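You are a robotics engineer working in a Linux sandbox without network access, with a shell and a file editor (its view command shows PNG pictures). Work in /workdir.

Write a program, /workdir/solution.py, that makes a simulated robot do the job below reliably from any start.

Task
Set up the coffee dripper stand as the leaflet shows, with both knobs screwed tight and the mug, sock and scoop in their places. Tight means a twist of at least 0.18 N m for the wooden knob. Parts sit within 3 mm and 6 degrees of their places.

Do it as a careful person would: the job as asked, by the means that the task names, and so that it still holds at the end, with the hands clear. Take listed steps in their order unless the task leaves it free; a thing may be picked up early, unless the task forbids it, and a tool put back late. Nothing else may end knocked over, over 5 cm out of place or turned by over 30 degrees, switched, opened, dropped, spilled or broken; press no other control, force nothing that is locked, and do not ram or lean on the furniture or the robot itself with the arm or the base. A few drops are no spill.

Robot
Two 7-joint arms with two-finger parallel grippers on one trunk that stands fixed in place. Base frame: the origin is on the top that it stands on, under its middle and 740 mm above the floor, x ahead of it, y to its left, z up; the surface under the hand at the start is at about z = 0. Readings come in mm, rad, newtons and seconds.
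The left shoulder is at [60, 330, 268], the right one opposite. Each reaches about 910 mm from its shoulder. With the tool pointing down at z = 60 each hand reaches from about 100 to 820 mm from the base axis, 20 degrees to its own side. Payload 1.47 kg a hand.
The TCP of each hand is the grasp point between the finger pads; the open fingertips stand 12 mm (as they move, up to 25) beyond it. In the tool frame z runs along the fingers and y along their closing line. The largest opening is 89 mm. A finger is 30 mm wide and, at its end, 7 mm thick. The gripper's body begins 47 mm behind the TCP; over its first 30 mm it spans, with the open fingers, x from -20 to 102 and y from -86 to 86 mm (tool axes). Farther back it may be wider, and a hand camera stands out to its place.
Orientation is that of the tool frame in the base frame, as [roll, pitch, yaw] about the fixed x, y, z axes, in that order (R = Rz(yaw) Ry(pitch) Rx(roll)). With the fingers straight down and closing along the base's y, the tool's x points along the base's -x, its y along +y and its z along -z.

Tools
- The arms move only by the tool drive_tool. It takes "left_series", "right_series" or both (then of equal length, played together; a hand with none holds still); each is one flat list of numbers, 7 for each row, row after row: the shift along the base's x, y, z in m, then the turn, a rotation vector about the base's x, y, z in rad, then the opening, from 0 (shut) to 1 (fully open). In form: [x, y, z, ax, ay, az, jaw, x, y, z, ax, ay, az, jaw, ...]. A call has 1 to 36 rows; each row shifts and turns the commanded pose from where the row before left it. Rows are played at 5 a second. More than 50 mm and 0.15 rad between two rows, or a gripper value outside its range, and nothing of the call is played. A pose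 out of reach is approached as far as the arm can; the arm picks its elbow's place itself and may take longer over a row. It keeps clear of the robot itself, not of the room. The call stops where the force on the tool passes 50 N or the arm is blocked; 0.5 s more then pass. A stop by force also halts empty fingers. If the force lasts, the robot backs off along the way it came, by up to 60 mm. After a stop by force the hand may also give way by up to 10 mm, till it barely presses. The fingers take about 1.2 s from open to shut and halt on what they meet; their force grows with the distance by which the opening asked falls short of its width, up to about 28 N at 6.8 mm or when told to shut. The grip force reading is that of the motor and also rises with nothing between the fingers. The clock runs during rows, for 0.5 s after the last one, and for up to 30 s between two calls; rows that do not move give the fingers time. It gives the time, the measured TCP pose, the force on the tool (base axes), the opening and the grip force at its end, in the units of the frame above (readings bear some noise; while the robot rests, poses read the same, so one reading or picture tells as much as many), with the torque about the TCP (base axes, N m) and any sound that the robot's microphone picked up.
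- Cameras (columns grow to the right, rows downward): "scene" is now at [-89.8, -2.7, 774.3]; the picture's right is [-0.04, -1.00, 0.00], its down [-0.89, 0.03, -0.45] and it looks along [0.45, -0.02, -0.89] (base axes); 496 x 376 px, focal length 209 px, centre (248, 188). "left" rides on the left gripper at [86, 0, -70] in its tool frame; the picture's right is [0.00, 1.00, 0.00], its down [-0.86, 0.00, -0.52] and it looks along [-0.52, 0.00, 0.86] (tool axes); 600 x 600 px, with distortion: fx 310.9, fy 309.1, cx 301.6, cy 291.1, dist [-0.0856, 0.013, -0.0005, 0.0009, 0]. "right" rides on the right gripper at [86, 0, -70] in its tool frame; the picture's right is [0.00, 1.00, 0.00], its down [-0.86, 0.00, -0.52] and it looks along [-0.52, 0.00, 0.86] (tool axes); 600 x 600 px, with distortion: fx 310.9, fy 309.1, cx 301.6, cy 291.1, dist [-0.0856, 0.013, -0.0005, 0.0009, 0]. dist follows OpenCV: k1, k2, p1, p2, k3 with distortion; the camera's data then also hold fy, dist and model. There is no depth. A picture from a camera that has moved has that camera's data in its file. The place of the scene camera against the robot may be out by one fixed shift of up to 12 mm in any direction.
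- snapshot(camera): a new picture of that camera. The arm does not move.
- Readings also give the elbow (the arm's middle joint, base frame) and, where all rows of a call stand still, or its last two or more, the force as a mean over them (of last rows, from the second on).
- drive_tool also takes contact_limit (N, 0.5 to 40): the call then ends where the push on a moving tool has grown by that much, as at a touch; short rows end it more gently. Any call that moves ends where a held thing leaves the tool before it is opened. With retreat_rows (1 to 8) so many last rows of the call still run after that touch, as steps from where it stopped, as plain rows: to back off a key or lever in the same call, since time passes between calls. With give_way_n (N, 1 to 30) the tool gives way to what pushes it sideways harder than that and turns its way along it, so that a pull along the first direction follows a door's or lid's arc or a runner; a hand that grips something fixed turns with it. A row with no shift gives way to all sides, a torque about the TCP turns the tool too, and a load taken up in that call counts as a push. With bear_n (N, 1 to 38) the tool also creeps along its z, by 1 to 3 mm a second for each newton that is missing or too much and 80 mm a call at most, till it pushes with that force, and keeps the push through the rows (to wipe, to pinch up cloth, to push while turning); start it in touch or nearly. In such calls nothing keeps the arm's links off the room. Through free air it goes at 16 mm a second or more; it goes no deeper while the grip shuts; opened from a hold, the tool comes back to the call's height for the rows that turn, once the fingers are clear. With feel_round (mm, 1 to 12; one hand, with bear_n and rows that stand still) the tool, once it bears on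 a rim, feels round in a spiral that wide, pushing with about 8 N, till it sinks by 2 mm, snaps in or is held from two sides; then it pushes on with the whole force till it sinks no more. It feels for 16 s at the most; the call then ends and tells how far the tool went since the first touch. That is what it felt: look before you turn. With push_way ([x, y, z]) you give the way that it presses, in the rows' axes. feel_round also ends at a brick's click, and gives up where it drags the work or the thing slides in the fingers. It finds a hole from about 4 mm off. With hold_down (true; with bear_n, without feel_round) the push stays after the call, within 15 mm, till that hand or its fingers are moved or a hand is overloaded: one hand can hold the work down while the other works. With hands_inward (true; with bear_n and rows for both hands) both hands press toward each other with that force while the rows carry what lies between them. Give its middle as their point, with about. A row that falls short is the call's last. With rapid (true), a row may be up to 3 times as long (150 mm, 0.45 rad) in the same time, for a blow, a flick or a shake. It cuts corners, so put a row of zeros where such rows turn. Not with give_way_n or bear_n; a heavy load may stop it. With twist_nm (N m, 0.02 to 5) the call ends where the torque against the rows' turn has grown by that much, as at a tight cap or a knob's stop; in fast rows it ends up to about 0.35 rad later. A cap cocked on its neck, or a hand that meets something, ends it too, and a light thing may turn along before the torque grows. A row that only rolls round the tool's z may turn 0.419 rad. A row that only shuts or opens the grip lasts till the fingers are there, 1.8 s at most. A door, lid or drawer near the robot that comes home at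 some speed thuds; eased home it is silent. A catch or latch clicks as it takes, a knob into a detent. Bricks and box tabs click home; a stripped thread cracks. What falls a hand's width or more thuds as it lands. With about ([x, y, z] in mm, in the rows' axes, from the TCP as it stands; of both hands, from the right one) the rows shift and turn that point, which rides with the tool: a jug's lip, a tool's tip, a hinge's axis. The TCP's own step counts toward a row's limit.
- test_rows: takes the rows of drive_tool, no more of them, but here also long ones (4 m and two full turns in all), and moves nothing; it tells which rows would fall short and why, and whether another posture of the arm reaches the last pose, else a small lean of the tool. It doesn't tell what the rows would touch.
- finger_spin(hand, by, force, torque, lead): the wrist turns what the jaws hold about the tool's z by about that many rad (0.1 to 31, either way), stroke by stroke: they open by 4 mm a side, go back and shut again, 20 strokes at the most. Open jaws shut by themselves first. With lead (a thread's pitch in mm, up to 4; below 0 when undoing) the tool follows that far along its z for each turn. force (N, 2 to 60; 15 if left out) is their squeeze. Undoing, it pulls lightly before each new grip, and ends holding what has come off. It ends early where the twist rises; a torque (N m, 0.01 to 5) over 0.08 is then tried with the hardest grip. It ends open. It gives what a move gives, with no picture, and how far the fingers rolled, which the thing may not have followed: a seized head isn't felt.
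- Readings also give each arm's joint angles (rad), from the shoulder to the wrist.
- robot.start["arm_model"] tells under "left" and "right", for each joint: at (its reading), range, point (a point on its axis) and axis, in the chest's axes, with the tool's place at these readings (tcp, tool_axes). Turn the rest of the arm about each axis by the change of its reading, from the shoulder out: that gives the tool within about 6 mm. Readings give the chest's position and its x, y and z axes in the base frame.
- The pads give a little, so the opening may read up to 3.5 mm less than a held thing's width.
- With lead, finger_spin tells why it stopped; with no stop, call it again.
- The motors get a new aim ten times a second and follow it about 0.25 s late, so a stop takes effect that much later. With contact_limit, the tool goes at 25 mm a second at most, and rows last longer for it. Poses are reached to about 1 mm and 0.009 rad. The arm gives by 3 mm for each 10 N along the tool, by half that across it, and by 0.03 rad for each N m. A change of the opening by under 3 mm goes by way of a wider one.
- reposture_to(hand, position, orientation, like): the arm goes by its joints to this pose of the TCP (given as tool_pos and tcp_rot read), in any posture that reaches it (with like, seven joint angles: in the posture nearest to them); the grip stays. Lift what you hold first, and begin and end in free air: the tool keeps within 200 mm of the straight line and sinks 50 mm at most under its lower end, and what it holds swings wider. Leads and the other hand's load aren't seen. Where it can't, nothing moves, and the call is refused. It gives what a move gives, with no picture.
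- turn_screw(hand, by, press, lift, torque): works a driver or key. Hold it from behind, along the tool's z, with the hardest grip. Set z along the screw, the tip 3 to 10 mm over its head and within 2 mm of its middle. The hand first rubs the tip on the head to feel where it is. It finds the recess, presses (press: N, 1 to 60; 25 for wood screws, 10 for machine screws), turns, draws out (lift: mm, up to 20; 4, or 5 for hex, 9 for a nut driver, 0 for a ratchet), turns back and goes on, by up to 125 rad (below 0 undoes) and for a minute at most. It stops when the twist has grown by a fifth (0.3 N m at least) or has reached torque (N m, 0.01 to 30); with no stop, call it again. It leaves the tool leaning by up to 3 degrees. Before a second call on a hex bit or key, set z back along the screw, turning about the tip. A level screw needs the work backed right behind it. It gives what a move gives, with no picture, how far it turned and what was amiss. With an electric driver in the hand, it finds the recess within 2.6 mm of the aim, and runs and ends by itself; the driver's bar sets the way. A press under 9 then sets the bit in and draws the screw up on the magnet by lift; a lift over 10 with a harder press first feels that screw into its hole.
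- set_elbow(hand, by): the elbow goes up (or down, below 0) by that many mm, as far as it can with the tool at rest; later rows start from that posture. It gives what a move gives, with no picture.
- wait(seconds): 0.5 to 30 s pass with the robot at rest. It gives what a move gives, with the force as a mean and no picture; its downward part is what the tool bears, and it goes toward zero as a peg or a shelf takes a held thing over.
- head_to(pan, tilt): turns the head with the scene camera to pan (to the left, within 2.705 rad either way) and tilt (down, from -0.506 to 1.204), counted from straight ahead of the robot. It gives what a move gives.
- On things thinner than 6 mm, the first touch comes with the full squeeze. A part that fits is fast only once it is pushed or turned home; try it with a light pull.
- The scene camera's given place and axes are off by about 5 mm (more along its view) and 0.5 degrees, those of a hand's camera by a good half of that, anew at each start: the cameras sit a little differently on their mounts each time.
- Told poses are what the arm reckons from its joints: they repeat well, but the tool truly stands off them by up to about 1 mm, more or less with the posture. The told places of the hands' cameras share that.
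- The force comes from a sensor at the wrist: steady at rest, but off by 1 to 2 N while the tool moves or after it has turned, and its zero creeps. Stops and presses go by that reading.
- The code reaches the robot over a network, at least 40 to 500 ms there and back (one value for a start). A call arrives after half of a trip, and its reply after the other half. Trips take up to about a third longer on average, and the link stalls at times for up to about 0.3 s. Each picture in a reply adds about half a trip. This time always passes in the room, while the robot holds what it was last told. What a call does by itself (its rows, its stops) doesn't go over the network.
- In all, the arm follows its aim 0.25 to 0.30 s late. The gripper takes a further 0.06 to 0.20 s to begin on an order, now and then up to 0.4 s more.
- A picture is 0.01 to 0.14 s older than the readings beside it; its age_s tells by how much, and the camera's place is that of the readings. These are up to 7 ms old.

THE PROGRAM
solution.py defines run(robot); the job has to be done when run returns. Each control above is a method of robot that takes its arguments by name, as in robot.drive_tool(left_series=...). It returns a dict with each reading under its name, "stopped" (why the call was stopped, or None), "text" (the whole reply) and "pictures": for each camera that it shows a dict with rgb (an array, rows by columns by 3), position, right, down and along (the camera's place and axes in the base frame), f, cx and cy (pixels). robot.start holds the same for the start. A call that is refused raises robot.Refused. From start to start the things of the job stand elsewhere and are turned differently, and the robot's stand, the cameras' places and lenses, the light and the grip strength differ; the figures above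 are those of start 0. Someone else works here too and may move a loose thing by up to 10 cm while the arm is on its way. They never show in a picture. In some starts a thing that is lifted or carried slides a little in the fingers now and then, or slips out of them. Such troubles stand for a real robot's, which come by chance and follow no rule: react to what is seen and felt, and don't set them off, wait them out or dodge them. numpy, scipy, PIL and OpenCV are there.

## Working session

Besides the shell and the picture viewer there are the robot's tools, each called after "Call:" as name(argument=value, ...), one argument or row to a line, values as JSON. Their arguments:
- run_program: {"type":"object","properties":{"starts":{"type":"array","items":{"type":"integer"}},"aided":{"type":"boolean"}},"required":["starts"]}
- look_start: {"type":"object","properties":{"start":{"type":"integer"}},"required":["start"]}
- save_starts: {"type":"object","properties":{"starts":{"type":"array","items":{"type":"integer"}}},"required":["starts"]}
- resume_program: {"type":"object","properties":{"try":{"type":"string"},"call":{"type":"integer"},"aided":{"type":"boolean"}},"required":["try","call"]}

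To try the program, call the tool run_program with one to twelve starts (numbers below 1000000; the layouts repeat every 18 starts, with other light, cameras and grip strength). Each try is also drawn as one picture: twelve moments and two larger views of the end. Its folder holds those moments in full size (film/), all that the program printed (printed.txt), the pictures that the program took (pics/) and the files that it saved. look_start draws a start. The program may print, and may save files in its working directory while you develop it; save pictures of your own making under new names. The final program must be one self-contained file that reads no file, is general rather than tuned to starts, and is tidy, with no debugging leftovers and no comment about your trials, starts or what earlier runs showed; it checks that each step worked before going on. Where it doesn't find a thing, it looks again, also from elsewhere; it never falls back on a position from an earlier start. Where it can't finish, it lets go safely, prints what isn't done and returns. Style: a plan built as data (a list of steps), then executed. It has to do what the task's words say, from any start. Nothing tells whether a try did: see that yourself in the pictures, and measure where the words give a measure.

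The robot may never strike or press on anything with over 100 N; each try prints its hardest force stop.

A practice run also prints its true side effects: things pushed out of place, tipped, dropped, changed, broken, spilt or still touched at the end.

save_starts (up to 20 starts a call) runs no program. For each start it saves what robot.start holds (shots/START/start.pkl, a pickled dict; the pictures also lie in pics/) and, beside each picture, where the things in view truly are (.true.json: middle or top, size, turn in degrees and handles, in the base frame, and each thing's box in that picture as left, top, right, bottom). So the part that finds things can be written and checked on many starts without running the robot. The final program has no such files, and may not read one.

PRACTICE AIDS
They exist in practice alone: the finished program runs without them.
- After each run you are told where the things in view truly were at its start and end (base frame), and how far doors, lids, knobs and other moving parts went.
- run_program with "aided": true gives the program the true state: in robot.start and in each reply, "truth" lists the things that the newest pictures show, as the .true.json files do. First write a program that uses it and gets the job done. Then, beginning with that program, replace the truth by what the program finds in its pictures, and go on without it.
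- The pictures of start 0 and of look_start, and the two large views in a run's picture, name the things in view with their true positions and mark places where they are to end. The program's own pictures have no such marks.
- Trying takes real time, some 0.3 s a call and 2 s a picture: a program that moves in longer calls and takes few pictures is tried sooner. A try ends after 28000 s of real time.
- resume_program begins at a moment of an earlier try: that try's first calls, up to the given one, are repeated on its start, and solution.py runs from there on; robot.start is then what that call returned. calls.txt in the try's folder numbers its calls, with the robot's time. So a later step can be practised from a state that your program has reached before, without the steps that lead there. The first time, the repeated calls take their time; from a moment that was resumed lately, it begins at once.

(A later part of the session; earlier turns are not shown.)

```bash
cd /workdir; cat src/66_eyes.py
```

```text
# ---------------------------------------------------------------------------------------------------------- looking

HEAD_PANS, HEAD_TILT = (-1.1, -2.2, 1.1, 2.2, 0.0), 1.2
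TALLEST_THING, TALLEST_LOOSE_THING = 275.0, 115.0
ALONG_THE_WALL = [(x, 150, 130) for x in (300, 0, -300)]
SURVEY_TARGETS = [(x, y, 0) for y in (-150, 170) for x in (-360, 0, 360)]
FROM_HIGH_ABOVE = [(elevation, distance) for distance in (450, 380, 520) for elevation in (80, 65, 50)]
FROM_ABOVE = [(elevation, distance) for distance in (240, 300, 380) for elevation in (75, 60, 45)]
FROM_THE_SIDE = [(elevation, distance) for distance in (220, 280, 350) for elevation in (25, 38, 12, 52)]
FROM_AFAR = [(elevation, distance) for distance in (380, 450, 320) for elevation in (30, 42, 20)]
PIVOTS = [turn(1, angle) for angle in (6, -6, 12, -12)]
SLIDES = [shift(x, 0, z) @ turn(1, angle) for x in (0, 14, -14) for z in (0, 12) for angle in (0, 12, -12)][1:]


def viewing_pose(target, azimuth, elevation, distance, roll):
    """The tool pose from which the hand's camera sees a target a little above the fingers."""
    facing = shift(*target) @ turn(2, azimuth) @ turn(1, 90 - elevation) @ shift(z=distance) @ turn(0, 180)
    return facing @ turn(2, roll) @ turn(0, -15) @ inverse(CAMERA_IN_TOOL)


def hidden_share(world, hand, eye, points, sought):
    """The share of some points that the robot or other things hide from an eye, or that lie against their own colour."""
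    rays, balls = points - eye, world.arm_balls(OTHER[hand])
    along = np.clip((balls[:, :3] - eye) @ rays.T / (rays ** 2).sum(1), 0, 1)
    hidden = (norm(eye + along[..., None] * rays - balls[:, None, :3], axis=2) < balls[:, 3:] + 2).any(0)
    for solid in TRUNK + COLUMNS:
        enter, leave = solid.crossing(eye, rays)
        hidden |= (enter < leave) & (leave > 0) & (enter < 1)
    for thing in world.located():
        near = norm(np.cross(thing.centre - eye, unit(rays)), axis=1).min() < thing.shape.radius
        if near and thing not in sought:
            alike = all(thing.shape.colours[0] == other.shape.colours[0] for other in sought) and len(sought)
            hit = thing.shape.first_hit(apply(inverse(thing.pose), eye), rays @ thing.pose[:3, :3])
            hidden |= hit < (np.inf if alike else 0.99)
    return hidden.mean()


def viewpoints(world, hand, points, stances, sought=(), earlier=()):
    """A few (cost, hand, posture) from which a hand sees some points.

    stances lists (elevation, distance) in order of preference. The line of sight should differ from the earlier ones.
    """
    target, mover = points.mean(0), Mover(world, hand, world.opening[hand], slack=TRAVEL_SLACK + 4)
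    poses, costs = [], []
    for (rank, (elevation, distance)), azimuth in itertools.product(enumerate(stances), range(0, 360, 20)):
        sight = direction(azimuth, elevation)
        rolled = np.array([viewing_pose(target, azimuth, elevation, distance, roll) for roll in range(0, 360, 45)])
        reach = norm(rolled[:, :3, 3] - 240 * rolled[:, :3, 2] - SHOULDER[hand], axis=1)
        rolled = rolled[(reach > 270) & (reach < 680)]
        rolled = rolled[mover.hand_room(rolled) >= 0] if len(rolled) else rolled
        if len(rolled):
            shared = [sight * unit(view.eye - target) for view in earlier]
            sameness = max([abs(x + y) + abs(z) for x, y, z in shared], default=0)
            cost = 0.12 * rank + 8 * max(sameness - 0.55, 0)
            cost += 6 * hidden_share(world, hand, target + distance * sight, points, sought)
            poses += list(rolled)
            costs += [cost] * len(rolled)
    effort = [np.dot(gap(world.tool[hand], pose), (1 / 900, 1 / 200)) + 0.5 * max(pose[2, 2] + 0.3, 0)
              + 0.4 * max(unit(SHOULDER[hand] - pose[:3, 3]) @ pose[:3, 2], 0) for pose in poses]
    found = []
    for index in np.argsort(np.add(costs, effort))[:150]:
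        joints, strain = mover.ranked_postures(poses[index])
        if len(joints):
            found.append((costs[index] + 0.6 * strain[0], hand, joints[0]))
        if len(found) >= 12:
            break
    return found


def landmarks_of(thing):
    return apply(thing.pose, thing.shape.dots[:24])


def looseness(thing):
    return LYING_LOOSELY if thing.shape in (SOCK, SCOOP) or 3 < tilt_of(thing.pose) < 87 else LYING_FLAT


class Eyes:
    """Takes pictures and keeps the world's record of the things up to date."""

    def __init__(self, body):
        self.body, self.world = body, body.world
        self.mounts = {camera: np.zeros(6) for camera in ("scene", *HANDS)}

    def picture(self, camera):
        reply = self.body.call("snapshot", camera=camera)
        return View(camera, reply["pictures"][camera], self.world, self.mounts[camera])

    def look(self, points, stances, sought=(), earlier=(), hands=HANDS):
        """Takes a picture of some points with whichever free hand gets the better view."""
        return self.picture(self.body.travel([option for hand in hands if not self.world.load_of(hand)
                                              for option in viewpoints(self.world, hand, points, stances, sought, earlier)]))

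    def look_round(self, points, stances, sought, count, earlier=()):
        """Adds to some earlier pictures as many of `count` more, from different sides, as the arms can take."""
        views = list(earlier)
        with suppress(Blocked):
            for _ in range(count):
                views.append(self.look(points, stances, sought, views))
        return views

    def find_room(self):
        """Finds the table and the leaflet; gives the pictures that the hands took for that."""
        views = []
        for pan in HEAD_PANS:
            self.body.call("head_to", pan=pan, tilt=HEAD_TILT)
            views.append(self.picture("scene"))
        self.world.table = find_table(views)
        for hand, tool in dict(self.world.tool).items():
            self.body.glide(hand, raised(tool, max(TALLEST_THING + 50 - tool[2, 3], 0)))
            views.append(self.picture(hand))
        with self.world.keeping_above(TALLEST_THING):
            self.find_leaflet(views)
        return views[len(HEAD_PANS):]

    def find_leaflet(self, views):
        """Looks along the wall until the leaflet has been seen well."""
        world, leaflet, guess = self.world, self.world["leaflet"], None
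        for target in apply(world.table, ALONG_THE_WALL * 2):
            with suppress(Blocked):
                views.append(self.look(target + ring(150, 0, count=8), FROM_HIGH_ABOVE, earlier=views[-1:]))
            evidence = SheetEvidence(world, views, leaflet)
            score, guess = next(iter(evidence.best_poses(LEAFLET.starts)), (0, None))
            if score > 15000 and evidence.judge(guess)[0] > 0.35:
                break
        leaflet.pose = guess if score > 0 else None

    def search(self, thing, views, first=0, fallen=True):
        """Looks for a thing in the views from `first` on, and checks it in all of them; tells whether it was found."""
        shape, evidence = thing.shape, Evidence(self.world, views, thing)
        found, support = evidence.best_poses(shape.lies if fallen else shape.starts, first), Support(0, 0)
        poses = [pose for score, pose in found if score > 0.6 * found[0][0] and evidence.judge(pose)[0] > 0.25]
        if shape.spins:
            poses = [shift(*apply(pose, shape.centre)) @ turn(2, yaw) @ shift(*-apply(pose, shape.centre)) @ pose
                     for pose in poses for yaw in range(0, 360, 30 if abs(pose[2, 2]) < 0.99 else 360)]
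        if poses:
            self.world.put(thing, poses[0])
            support = self.measure_loose(thing, views, poses)
        if found and fallen and len(views) > 1 and support.share < shape.crisp and shape is not BASE:
            flat, thing.pose = thing.pose, evidence.best_propped([pose for _, pose in found])
            propped = self.measure_loose(thing, views, [thing.pose], PROPPED)
            if propped.confirms and propped.share > support.share + 0.08 and evidence.judge(thing.pose)[0] > 0.4:
                return True
            thing.pose = flat
        if not support.confirms:
            self.world.forget(thing)
        return support.confirms

    def measure_loose(self, thing, views, poses, deviations=None):
        """Fits a thing that lies by itself, from each of some poses and from their lookalikes."""
        poses = [pose @ change for pose in poses for change in [np.eye(4), *thing.shape.lookalikes]]
        return best_fit(self.world, views, thing, {thing: looseness(thing) if deviations is None else deviations}, poses)

    def likely_poses(self, thing, views):
        """Where a loose thing was, and where its colours put it if that is elsewhere."""
        shifted = Evidence(self.world, views, thing).best_shifted(thing.pose)
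        return [thing.pose, shifted] if gap(shifted, thing.pose)[0] > 6 else [thing.pose]

    def frame_spreads(self):
        return {part: FLAT_AND_FAST if part.shape is BASE else STANDING_FAST for part in self.world.frame()}

    def measure_on_stand(self, thing, views, guesses=()):
        """Fits a thing that is held over the stand or sits on it, with the stand's frame; it may be at some guesses."""
        own = {thing: HELD if thing.holder else PLAY_IN_SEAT.get(thing.shape, SEATED)}
        if thing.holder and all(view.camera == thing.holder or len(outline(self.world, view, thing)[0]) < 10 for view in views):
            own[thing] = HELD * DEPTH_UNSEEN
        if guesses:
            best_fit(self.world, views, thing, own, [thing.pose, *guesses])
        return best_fit(self.world, views, thing, {**self.frame_spreads(), **own}, [thing.pose], (NARROW_SEARCH, WIDE_SEARCH))

    def survey(self, views, things, fallen=False):
        """Looks over the table, front first, until some things are found or every part of it was seen twice."""
        world, targets, searched = self.world, apply(self.world.table, SURVEY_TARGETS), 0
        with world.keeping_above(TALLEST_LOOSE_THING * (len(things) > 1)):
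            for count, target in enumerate([*targets, *targets]):
                with suppress(Blocked):
                    views.append(self.look(target + ring(150, 0, count=8), FROM_HIGH_ABOVE,
                                           earlier=views[-len(targets):][:1] if count >= len(targets) else ()))
                if count >= 2:
                    if all([self.search(thing, views, searched, fallen) for thing in things if thing.pose is None]):
                        return
                    searched = len(views)

    def calibrate(self):
        """Learns how the hands' cameras sit on their mounts, from views of the base; tells whether that worked."""
        base, views = self.world["base"], []
        if base.pose is None:
            self.find_anywhere(base)
        for hand, stances in itertools.product(HANDS, (FROM_ABOVE, FROM_ABOVE[::-1], FROM_ABOVE)):
            with suppress(Blocked):
                views.append(self.look(landmarks_of(base), stances, [base], views[-2:], [hand]))
        if not self.measure_loose(base, views, [base.pose]).confirms:
            self.find_again(base, views[-1:])
            raise Trouble("the base was not where it had been seen")
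        seen = [thing for thing in self.world.located()
                if norm(thing.centre - base.centre) < 300 and thing.shape is not LEAFLET]
        return fit(self.world, views, {thing: looseness(thing) for thing in seen}, calibrate=True)[base].confirms

    def find_again(self, thing, views=()):
        """Looks for a thing that is not where it was: in the views at hand, round its last place, then everywhere."""
        around, views = np.r_[thing.centre[:2], 0] + ring(130, 0, count=8), list(views)
        self.world.last_seen.update(self.world.poses())
        self.world.forget(thing)
        if views and self.search(thing, views):
            return
        for _ in range(2):
            with suppress(Blocked):
                views.append(self.look(around, FROM_HIGH_ABOVE, earlier=views))
                if self.search(thing, views, len(views) - 1):
                    return
        self.find_anywhere(thing)

    def find_anywhere(self, thing):
        self.survey([], [thing], fallen=True)
        if thing.pose is None:
            raise Lost(f"the {thing.name} is nowhere to be seen")

    def gone_near(self, thing, views):
        """The loose things near a thing that the views show to be no longer where they were."""
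        return [other for other in self.world.located() if other is not thing and other.seat is None and not other.holder
                and other.shape is not LEAFLET and norm(other.centre - thing.centre) < 220 and self.is_gone(other, views)]

    def is_still_there(self, thing, hand, tolerance):
        """Measures a thing's place anew with a hand's camera; says no if it has moved by more than so many mm."""
        pose, views = thing.pose, [self.picture(hand)]
        if thing.seat is not None:
            self.measure_frame(views)
        elif best_fit(self.world, views, thing, {thing: looseness(thing) * HARDLY_TURNED},
                      self.likely_poses(thing, views)).denies:
            return False
        return gap(thing.pose, pose)[0] < tolerance

    def confirm(self, thing, views):
        """Measures a loose thing in fresh views; finds it and its neighbours again, and says no, if they were moved."""
        gone = self.gone_near(thing, views)
        before, support = thing.centre, self.measure_loose(thing, views, self.likely_poses(thing, views))
        there = support.confirms and norm(thing.centre - before) < 30
        if not support.confirms:
            self.find_again(thing, views)
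        elif there and (thing.upset or support.share < thing.shape.crisp):
            thing.upset = False
            self.find_again(thing, self.look_round(landmarks_of(thing), FROM_ABOVE, [thing], 2, views))
        for other in gone:
            with suppress(Lost):
                self.find_again(other, views)
        return there and not gone

    def is_gone(self, thing, views):
        share, seen = Evidence(self.world, views, thing).judge(thing.pose)
        return seen > 0.6 and share < -0.1

    def inspect(self, thing):
        """Takes a close look at a loose thing, wherever it is by now."""
        if thing.pose is None:
            self.find_anywhere(thing)
        views = []
        for _ in range(3):
            views = [self.look(landmarks_of(thing), FROM_ABOVE, [thing], views)]
            if self.confirm(thing, views):
                return True
        raise Trouble(f"the {thing.name} cannot be made out")

    def measure_frame(self, views):
        """Fits the base and what stands on it; if it is not there any more, it is found again."""
        base = self.world["base"]
        support = best_fit(self.world, views, base, self.frame_spreads(), [base.pose])
        if support.denies and support.count > 120:
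            self.find_again(base, views)
            raise Trouble("the base has moved")

    def sees_load(self, thing):
        """Measures a held thing against the stand from where the cameras are; says no if either is not there."""
        views = [self.picture(hand) for hand in HANDS]
        return not self.measure_on_stand(thing, views).denies and not self.is_gone(self.world["base"], views)

    def measure_load(self, thing, point):
        """Measures a held thing against the stand near the point where they are to meet; tells whether that worked."""
        world, hand = self.world, thing.holder
        nearest = sorted(apply(thing.pose, thing.shape.dots[:60]), key=lambda dot: norm(dot - point))
        points = np.r_[point + ring(14, 2, count=6), nearest[:12:2]]
        views = self.look_round(points, FROM_THE_SIDE, [thing], 2, [self.picture(hand)])
        self.measure_frame(views)
        support = self.measure_on_stand(thing, views)
        for good_enough, slides in ((0.6, SLIDES), (0.85 * (thing.shape is not KNOB), PIVOTS)):
            if support.share < good_enough:
                support = self.measure_on_stand(thing, views, [world.tool[hand] @ slide @ thing.in_tool for slide in slides])
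        return not support.denies
```

```bash
cd /workdir; cat > /tmp/m.py <<'E'
import sys,cv2,numpy as np,glob
run=sys.argv[1]; lo,hi=int(sys.argv[2]),int(sys.argv[3]); crop=int(sys.argv[4]) if len(sys.argv)>4 else 100
only=[int(a) for a in sys.argv[5:]]
calls=[int(l.split()[0]) for l in open(f'/workdir/runs/{run}/calls.txt') if 'snapshot' in l]
files=sorted([f for f in glob.glob(f'/workdir/runs/{run}/pics/*.png') if not f.split('/')[-1].startswith('000')],key=lambda f:int(f.split('/')[-1].split('_')[0]))
print(len(calls),len(files))
ims=[]
for c,f in zip(calls,files):
    if not lo<=c<=hi or (only and c not in only): continue
    im=cv2.imread(f); im=np.clip(im*min(2.5,110/np.median(im)),0,255).astype(np.uint8); im=cv2.resize(im[crop:600-crop,crop:600-crop],(400,400),interpolation=cv2.INTER_CUBIC); cv2.putText(im,'c%d '%c+f.split('/')[-1][:-4],(5,20),0,.6,(0,255,255),2); ims.append(im)
while len(ims)%4: ims.append(np.zeros_like(ims[0]))
cv2.imwrite('/workdir/pics/m.png',np.vstack([np.hstack(ims[i:i+4]) for i in range(0,len(ims),4)]))
E
python3 /tmp/m.py 034_start1004 204 457 100 209 212 215 217 233 234 237 238 269 271 283 284 289 446 447 451
```

```text
108 108
```

View /workdir/pics/m.png

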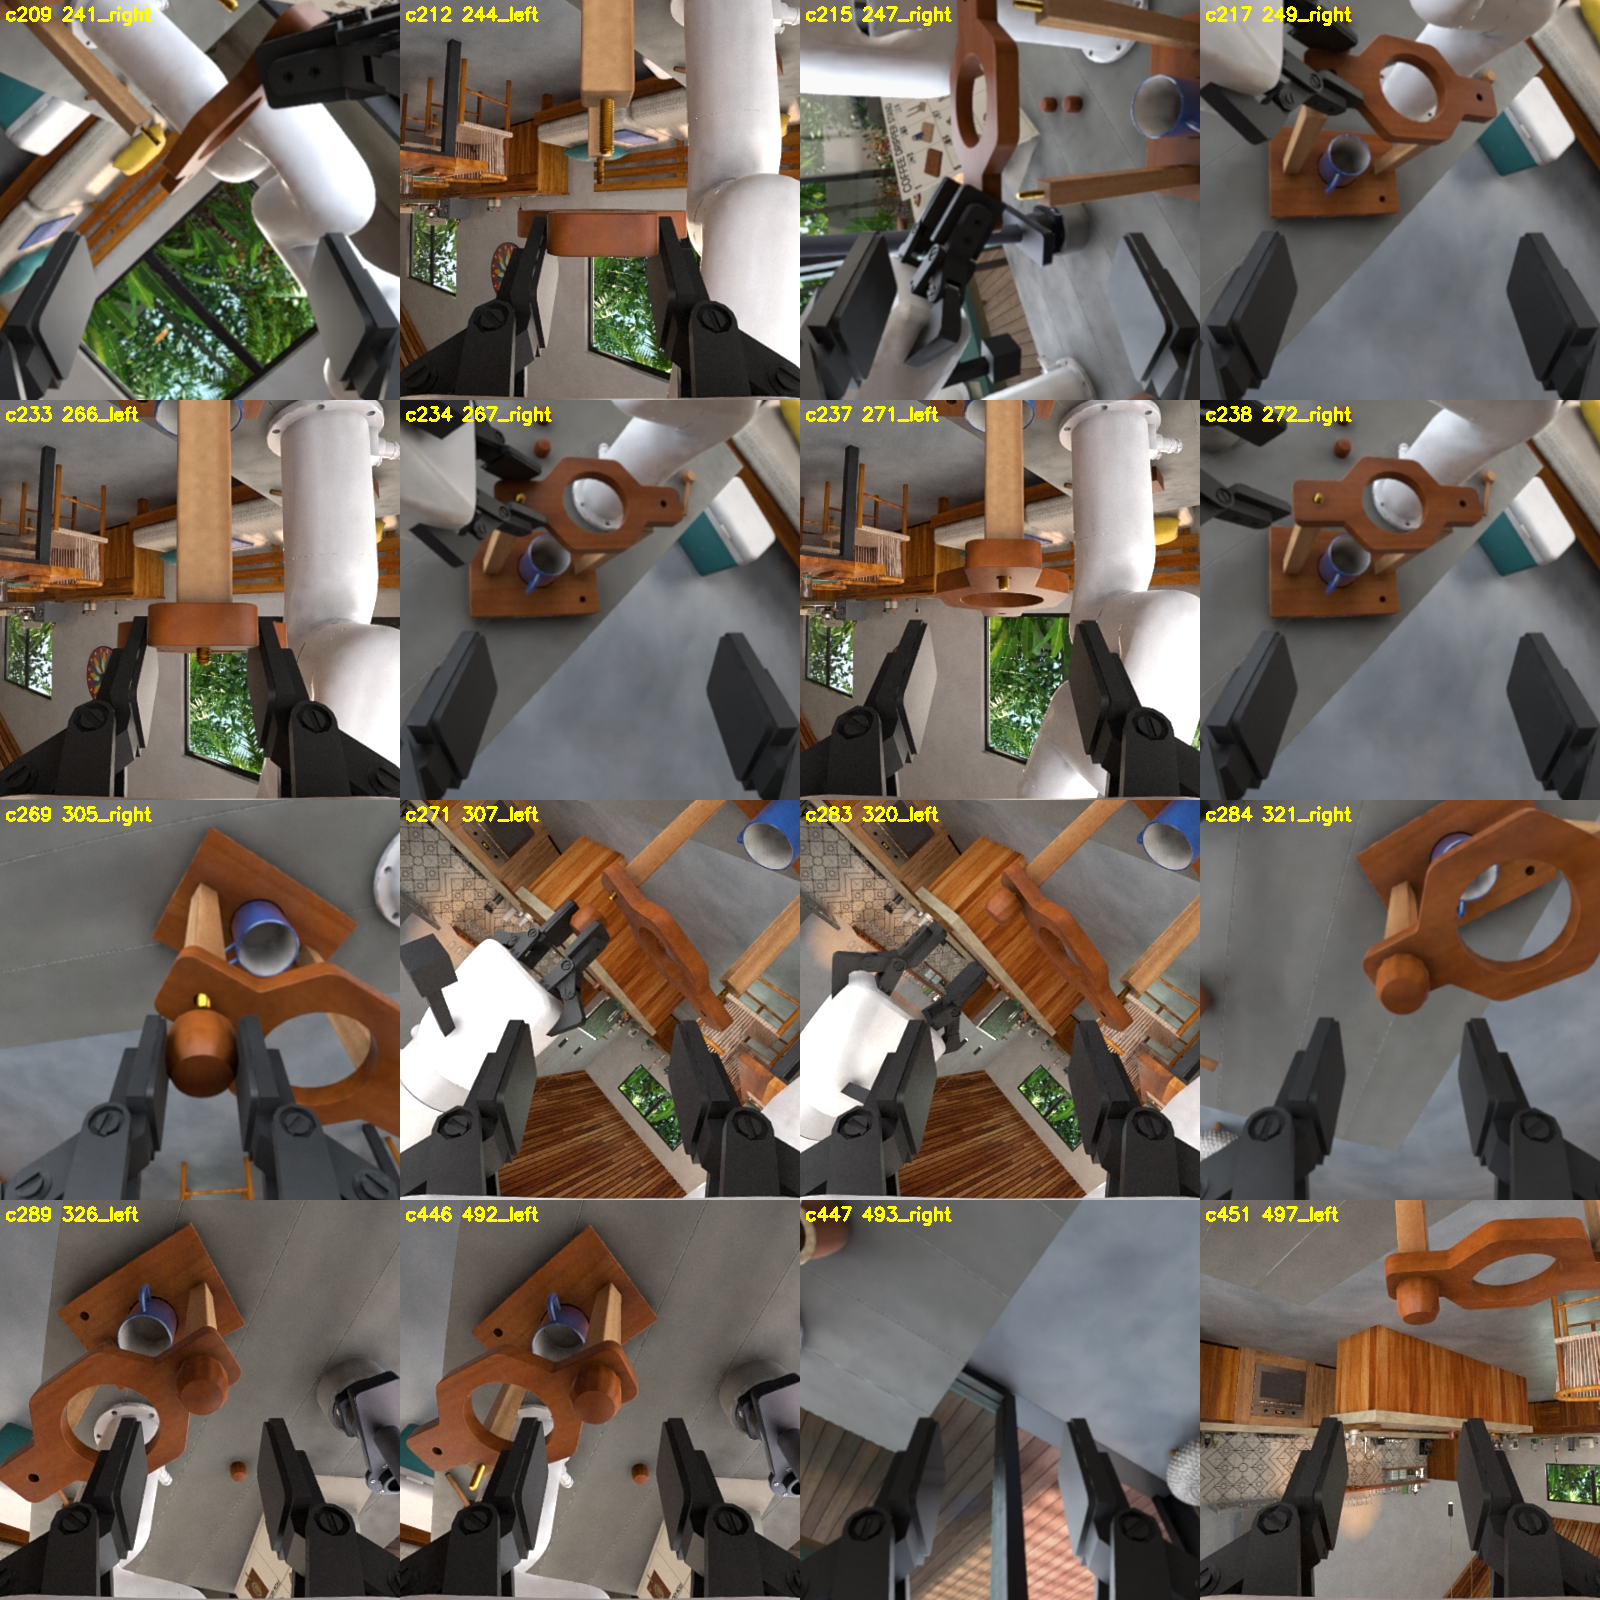

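```bash
cd /workdir; cat > /tmp/c.py <<'E'
import sys
run=sys.argv[1]; lo,hi=int(sys.argv[2]),int(sys.argv[3])
out=[];last=None
for l in open(f'/workdir/runs/{run}/calls.txt'):
    p=l.split(); n=int(p[0])
    if not lo<=n<=hi: continue
    k={'snapshot':'S','drive_tool':'d','reposture_to':'r','wait':'w'}.get(p[3],'?')
    out.append(' S%d '%n if k=='S' else k)
print(''.join(out).replace('  ',' '))
E
python3 /tmp/c.py 034_start1006 30 1000; echo; python3 /tmp/c.py 034_start1010 200 800; echo;  python3 /tmp/c.py 034_start1011 30 800
```

```text
r S31 r S33 rr S36 r S38 r S40 r S42 r S44 rr S47 drr S51 dd S54 ddrrr S60 r S62 rr S65 dddd S70 S71 ddr S75 r S77 rr S80 dddddddr S89 r S91 r S93 r S95 r S97 drr S101 ddd S105 ddrrrrr S113 r S115 r S117 ddddd S123 S124 dd S127 S128 r S130 rr S133 dd S136 dr S139 rr S142 rrr S146 dd S149 dr S152 rr S155 r S157 dd S160 dr S163 r S165 drrrr S171 dd S174 dddrdddr S183 rr S186 dddd S191 ddrrrrr S199 ddddddddddddddddddddddddddddddddddddddddddddddddddddddddddddddddddddddddddddddddddddddddddddddddddddddddddddddddddddr S317 ddddddddddddddddddddddddddddddddddddddddddddddddddddddddddddddddddddddddddddddddddddddddddddddddddddddddddddddddddddddr S437 dddddddddddddddddddddddddddddddddddddddddddddddddddddddddddddddddddddddddddddddddddrrrdddr S528 rr S531 r S533 rd S536 dd S539 dr S542 rr S545 r S547 dd S550 dr S553 rr S556 r S558 ddd S562 ddrr S567 dddddddddddddddddddddddddddddddddddddddddddddddddddddddddddddddddddddddddddddddddddddddddr S658 ddddddddddddddddddddddddddddddddddddddddddddddddddddddddddddddddddddddddddddddddddddddddddr S750 dddddddddddddddddddddddddddddddddddddddddddddddddddddddddddddddddddddddddddddddddddddddddddddddrrrdddr S853 rr S856 r S858 rrd S862 dd S865 ddrrrrr S873 rr S876 dddddddd S885 S886 dd S889 S890 rrr S894 dr S897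 ddd S901 ddrrr S907 rrrrr S913 rr S916 dddddddddddddddddddddddddddddddddddddddddddddddddddddddddddddddddddddddddddddddddddd

rr S202 rr S205 ddddddddddd S217 S218 dd S221 S222 r S224 r S226 rr S229 r S231 r S233 rd S236 ddddd S242 ddrrdddr S251 drrrr S257 dd S260 ddrrdddr S269 rd S272 dddd S277 ddrrr S283 rr S286 rr S289 ddddddddwddwddwddwdwddwddwddwddddwddwddddwddwdwddwdddddwddwddwddwdddddwddwdwddwddddwddwddwddwdwddwdwddwdddddwddwddwddwdwddwdwddwdr S420 r S422 r S424 dddddddddwddwdwddwdwddwdddwddwdddddwddwddddwddwddddwddwdwddwdwddwdwddwdddddwddwdwddwdddddwddwdddddwddwdddddwddwdddwddwdwddwdddddwddwdddwddwdrr S567 rr S570 rr S573 dddddddwddwdddddwddwddwddwdddddwddwddddwddwddwddwddwddwdddd S633 S634 r S636 r S638 drr S642 ddddd S648 S649 rr S652 r S654 r S656 rr S659 r S661 r S663 r S665 r S667 r S669 r S671 r S673 r S675 r S677 rrrr S682 r S684 r S686 rr S689 r S691 r S693 r S695 rr S698 rr S701 r S703 r S705 r S707 r S709 r S711 r S713 r S715 rr S718 r S720 r S722 r S724 r S726 r S728 r S730 rr

 S30 rrr S34 rr S37 rrr S41 rr S44 drr S48 dd S51 ddrr S56 r S58 r S60 ddd S64 S65 ddr S69 r S71 r S73 r S75 r S77 drr S81 dd S84 ddrrrrrrr S94 ddddddddddddddddddddddddddddddddddddddddddddddddddddddddddddddddddddddddddddddddddddddddddddr S188 ddddddddddddddddddddddddddddddddddddddddddddddddddddddddddddddddddddddddr S262 ddddddddddddddddddddddddddddddddddddddddddddddddddddddddddddddddddddddddddddddrrrdddr S348 r S350 rr S353 rrrd S358 dd S361 ddrrr S367 dddddddddddddddddddddddddddddddddddddddddddddddddddddddddddddddddddddddddddddddddddddddddddddddddddddddddddddddddrrrr S485 rrr S489 rr S492 rrrrrrr S500 ddddddddddddddddddddddddddddddddddddddddddddddddddddddddddddddddddddddddddddddddddddddddddddddddddddddddddddddddddddddddddrrrr S627 rrr S631 r S633 dddddd S640 S641 dd S644 S645 r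 S647 dr S650 dd S653 dddrrrr S661 r S663 r S665 dddddddddddddddddddddddddddd S694 S695 dr S698 r S700 r S702 dddddddddddddddddddddddddddddddddddddddddddddddddddddddddd S761 S762 dd S765 S766 r S768 dr S771 dd S774 ddrrrr S781 r S783 r S785 ddd S789 S790 dd S793 S794 rr S797 r S799 r
```

View /workdir/runs/034_start1006/film.png

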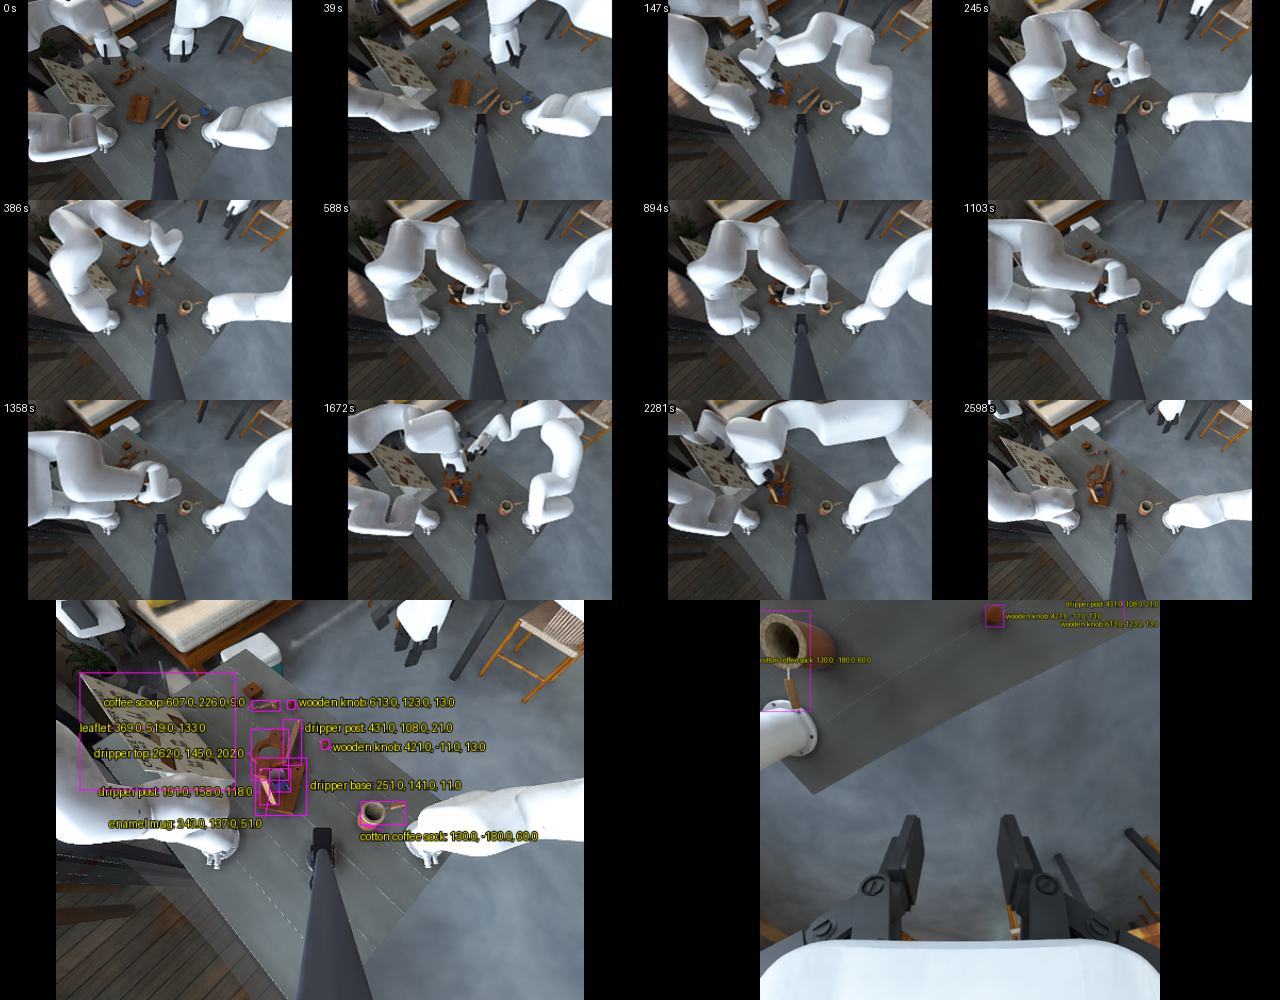

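```bash
cd /workdir; python3 /tmp/m.py 034_start1006 100 1400 100 133 136 146 149 171 191 199 437 562 567 873 876 885 886 889 890; python3 /tmp/c.py 034_start1006 1000 1400; cat src/50_body.py | sed -n 1,233p
```

```text
181 181
drrr S1004 rrr S1008 rr S1011 ddddddddddddddddddddddddddddrrr S1043 rr S1046 rrrr S1051 rr S1054 rr S1057 rr S1060 ddddddddrrrrrdddr S1078 r S1080 r S1082 drrrrr S1089 dd S1092 ddrrrrrr S1101 r S1103 rr S1106 dddddddddddddrrr S1123 r S1125 r S1127 rr S1130 r S1132 ddddddddddddddddddddddd S1156 S1157 drrrr S1163 r S1165 r S1167 rrrr S1172 rr S1175 rr S1178 ddddddddddddddddddddddddddddddddddddddddddddd S1224 S1225 dd S1228 S1229 r S1231 r S1233 r S1235 r S1237 r S1239 rd S1242 dd S1245 ddrrrr S1252 rr S1255 rr S1258 rr S1261 rr S1264 rr S1267 rr S1270 r S1272 r S1274 rr S1277 r S1279 r S1281 rr S1284 rr S1287 rr S1290 rr S1293 r S1295 rrr S1299 rr S1302 rr S1305 r S1307 rrrr S1312 r S1314 rr S1317 rrrr S1322 r S1324 rr S1327 rr S1330 r S1332 rrr S1336 r S1338 r S1340 rr S1343 rr S1346 rr S1349 rr S1352 rr S1355 rr S1358 r S1360 r S1362 r S1364 rr S1367 rrrrrdddrr


# ------------------------------------------------------------------------------------------------- moving the robot

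TOUCH, JAMMED = 4.0, 12.0


@dataclass(eq=False)
class Trip:
    """A posture that an arm might go to, what it costs without and with the way there, and that way once it is known."""
    hand: str
    goal: np.ndarray
    cost: float
    total: float
    path: list = None
    winding: bool = False


class Body:
    """Drives the robot and keeps the world's record of the arms up to date."""

    def __init__(self, robot, world):
        self.robot, self.world = robot, world
        self.readings = {}
        self.jaw = {hand: 1.0 for hand in HANDS}
        self.note(robot.start)

    def note(self, reply):
        self.readings.update(reply)
        for hand in HANDS:
            rotation = Rotation.from_euler("xyz", self.readings[hand + "_tcp_rot"]).as_matrix()
            self.world.tool[hand] = make_pose(self.readings[hand + "_tool_pos"], rotation)
            self.world.joints[hand] = np.array(self.readings[hand + "_joint angles"])
            self.world.opening[hand] = self.readings[hand + "_opening"]
            load = self.world.load_of(hand)
            if load:
                load.pose = self.world.tool[hand] @ load.in_tool

    def call(self, control, **arguments):
        try:
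            reply = getattr(self.robot, control)(**arguments)
        except self.robot.Refused as refusal:
            raise Refusal(f"{control} was refused: {refusal}") from None
        self.note(reply)
        for hand in HANDS:
            load = self.world.load_of(hand)
            if load and self.world.opening[hand] < 5:
                self.world.drop(load)
                raise Trouble(f"the {load.name} slipped out of the fingers")
            if load and load.width and abs(self.world.opening[hand] - load.width) > 1.6:
                load.width = None
                raise Trouble(f"the {load.name} turned over in the fingers")
        return reply

    def mover(self, hand, **options):
        load = self.world.load_of(hand)
        return Mover(self.world, hand, self.world.opening[hand], load, load and load.in_tool, **options)

    def play(self, hand, steps, **feel):
        """Plays rows of shifts (mm) and turns; tells whether they were stopped by what the hand was to feel for."""
        for first in range(0, len(steps), 36):
            rows = [np.r_[step[:3] / 1000, step[3:], self.jaw[hand]] for step in steps[first:first + 36]]
            stopped = self.call("drive_tool", **{hand + "_series": np.ravel(rows).tolist()}, **feel)["stopped"]
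            if stopped and not feel:
                raise Trouble(f"the {hand} hand was stopped: {stopped}")
            if stopped:
                return True
        return False

    def glide(self, hand, *poses, step=16.0, **feel):
        """Moves the tool on straight lines through the poses."""
        steps = []
        for start, end in zip((self.world.tool[hand], *poses), poses):
            change = difference(start, end)
            count = int(max(norm(change[:3]) / step, norm(change[3:]) / 0.1)) + 1
            steps += [change / count] * count
        return self.play(hand, steps, **feel)

    def roll(self, hand, angle, pace, **feel):
        """Rolls a tool that points straight down."""
        count = int(abs(angle) / pace) + 1
        return self.play(hand, [np.r_[np.zeros(5), np.radians(angle) / count]] * count, **feel)

    def twist(self, hand):
        """The torque on the tool about the vertical."""
        return self.readings[hand + "_torque"][2]

    def weigh(self, hand):
        """What the tool bears at rest, in N."""
        return -self.call("wait", seconds=1)[hand + "_force"][2]

    def settle(self, hand, pose, tolerance=0.5):
        """Takes out what is left of the tool's distance from a pose that it has nearly reached."""
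        for _ in range(4):
            distance, angle = gap(self.world.tool[hand], pose)
            if distance < tolerance and angle < tolerance:
                return
            self.play(hand, [difference(self.world.tool[hand], pose), np.zeros(6), np.zeros(6)])

    def set_opening(self, hand, opening):
        jaw = float(np.clip(opening / FULL_OPENING, 0, 1))
        if jaw != self.jaw[hand]:
            self.jaw[hand] = jaw
            self.play(hand, [np.zeros(6)] * 2)

    def route(self, hand, goal, winding=True):
        """A path to a posture, or None. If it can be done, a load is kept over the table, in case it should fall."""
        world, start = self.world, self.world.joints[hand]
        if world.load_of(hand):
            ends = world.inside_table(np.array([world.tool[hand], tool_pose(hand, goal)])[:, :3, 3])
            path = self.mover(hand, slack=TRAVEL_SLACK, fence=min(ends.min() - 5, 70)).route(start, goal, winding)
            if path or not winding:
                return path
        return self.mover(hand, slack=TRAVEL_SLACK).route(start, goal, winding)

    def travel(self, options):
        """Goes through free air to the cheapest of some (cost, hand, posture), the way counted in; gives the hand."""
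        queue = [Trip(hand, goal, cost, cost + length([self.world.joints[hand], goal])) for cost, hand, goal in options]
        failures = 0
        while queue:
            trip = min(queue, key=lambda trip: trip.total)
            if trip.path:
                if self.follow_path(trip.hand, trip.path):
                    return trip.hand
                queue, failures = [replace(other, path=None) for other in queue if other is not trip], failures + 1
            else:
                trip.path = self.route(trip.hand, trip.goal, trip.winding)
                if trip.path:
                    trip.total = trip.cost + length(trip.path)
                elif not trip.winding:
                    trip.total, trip.winding = trip.total + 1.2, True
                else:
                    queue, failures = [other for other in queue if other is not trip], failures + 1
            if failures >= 6:
                queue = [other for other in queue if other.path]
        raise Blocked("there is no free way for the arm")

    def follow_path(self, hand, path):
        """Follows a path of postures, finding a new one where the arm strays from it; tells whether it arrived."""
        goal = path[-1]
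        for _ in range(4):
            try:
                all(self.hop(hand, joints) for joints in waypoints(hand, path))
            except Refusal:
                break
            if max(gap(self.world.tool[hand], tool_pose(hand, goal))) < 10:
                return True
            path = self.route(hand, goal)
            if path is None:
                break
        return False

    def make_way(self, hand, needed, wanted=50.0):
        """Takes an idle arm away from the postures that the other arm is going to need."""
        busy = self.world.swept(OTHER[hand], needed)

        def distance(joints):
            gaps = ball_gaps(self.world.arm_balls(hand, joints), busy)
            return min(gaps[:UPPER_COUNT].min() * 1.5, gaps[UPPER_COUNT:].min(), 170)

        now = distance(self.world.joints[hand])
        if now < wanted:
            self.park(hand, lambda joints: np.inf if distance(joints) <= now else
                      max(wanted - distance(joints), 0) / 15 - distance(joints) / 80)

    def park(self, hand, cost):
        """Draws an arm in, to the folded posture that costs least, if it can get there."""
        parked = folded_postures(np.clip(self.world.joints[hand][6], -2, 2))
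        parked = parked[self.mover(hand, slack=1.5 * TRAVEL_SLACK).arm_room(parked) >= 0]
        options = [(cost(joints), hand, joints) for joints in parked]
        with suppress(Blocked):
            self.travel([option for option in options if np.isfinite(option[0])])

    def spread_out(self):
        """Draws the arms in, each to its own side."""
        for hand in (*HANDS, *HANDS[:1]):
            with suppress(Trouble):
                self.park(hand, lambda joints: SIDE[hand] * tool_pose(hand, joints)[1, 3] / 200)

    def reach(self, hand, goal, needed):
        """Brings an arm to a posture; the other arm makes way for that, and for the postures that are needed next."""
        way = list(np.linspace(self.world.joints[hand], goal, 6))
        self.make_way(OTHER[hand], needed + way[2:])
        try:
            self.travel([(0, hand, goal)])
        except Blocked:
            self.make_way(OTHER[hand], needed + way, wanted=150)
            self.travel([(0, hand, goal)])
        self.make_way(OTHER[hand], needed, wanted=25)
        if ball_gaps(self.world.arm_balls(OTHER[hand]), self.world.swept(hand, needed)).min() < 10:
            raise Blocked("the arms are in each other's way")

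    def hop(self, hand, joints):
        """One straight move of the joints; tells whether the arm took the posture that was asked."""
        pose = tool_pose(hand, joints)
        try:
            stopped = self.call("reposture_to", hand=hand, position=pose[:3, 3].tolist(), like=joints.tolist(),
                                orientation=roll_pitch_yaw(pose))["stopped"]
        except Refusal:
            stopped = self.edge_toward(hand, joints)
        if "left the tool" in str(stopped):
            return False
        if stopped:
            now = self.world.joints[hand]
            self.world.barred[hand].append(now + (joints - now) * 100 / (np.abs(joints - now) @ JOINT_LEVER + 100))
            raise Trouble(f"the {hand} arm was stopped on its way")
        return np.abs(self.world.joints[hand] - joints).max() < 0.2

    def edge_toward(self, hand, joints):
        """Does by rows the first part of a move that the robot finds too tight as a whole; tells if it was stopped."""
        start = self.world.joints[hand]
        line = np.linspace(start, joints, int(np.abs(joints - start) @ JOINT_LEVER / 70) + 2)
        tools = [tool_pose(hand, posture) for posture in line[1:9]]
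        way = follow(hand, start, tools)
        room = () if way is None else self.mover(hand).arm_room(way)
        if way is None or room.min() < min(room[0], 0) - 1:
            raise Refusal(f"the {hand} arm cannot go the way that was planned")
        return self.glide(hand, *tools, step=10, contact_limit=JAMMED)


def waypoints(hand, path):
    """Cuts a path into moves so short that the tool stays near the straight line between their ends."""
    found = []
    for start, end in zip(path, path[1:]):
        for count in range(1, 9):
            line = np.linspace(start, end, 2 * count + 1)
            tcp = arm_frames(hand, line)[1]["tcp"]
            bulge = norm(tcp[1::2] - (tcp[:-1:2] + tcp[2::2]) / 2, axis=1).max()
            sag = (np.minimum(tcp[:-1:2, 2], tcp[2::2, 2]) - tcp[1::2, 2]).max()
            if bulge < 110 and sag < 25 and np.abs(end - start).max() / count < 2.2:
                break
        found += list(line[2:-1:2]) + [end]
    return found
```

View /workdir/pics/m.png

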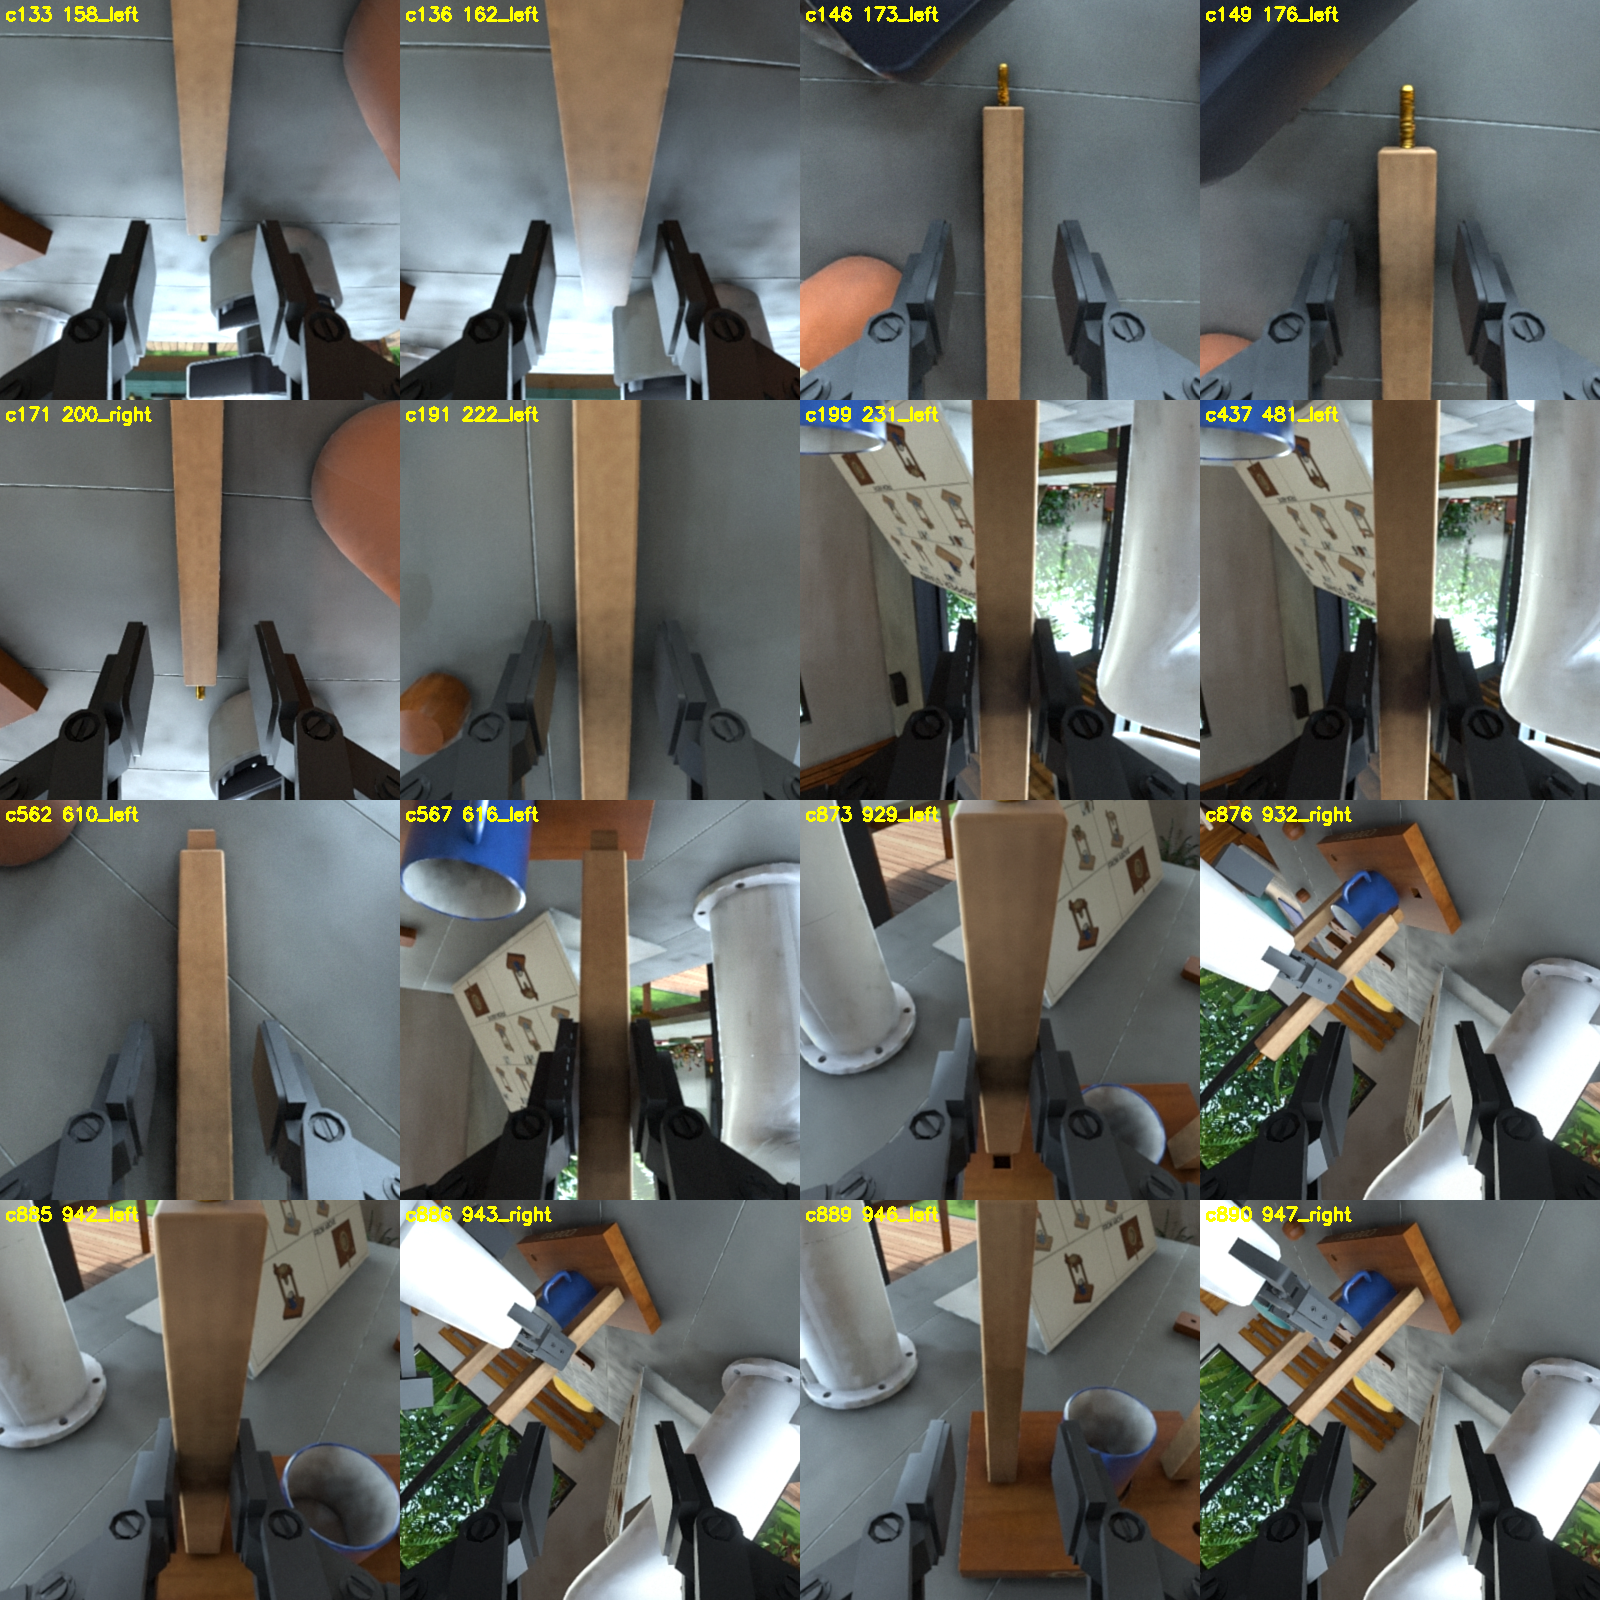

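```bash
cd /workdir; python3 /tmp/m.py 034_start1006 900 1400 100 907 913 916 1004 1008 1011 1043 1046 1057 1060 1078 1101 1106 1123 1156 1157
```

```text
181 181
```

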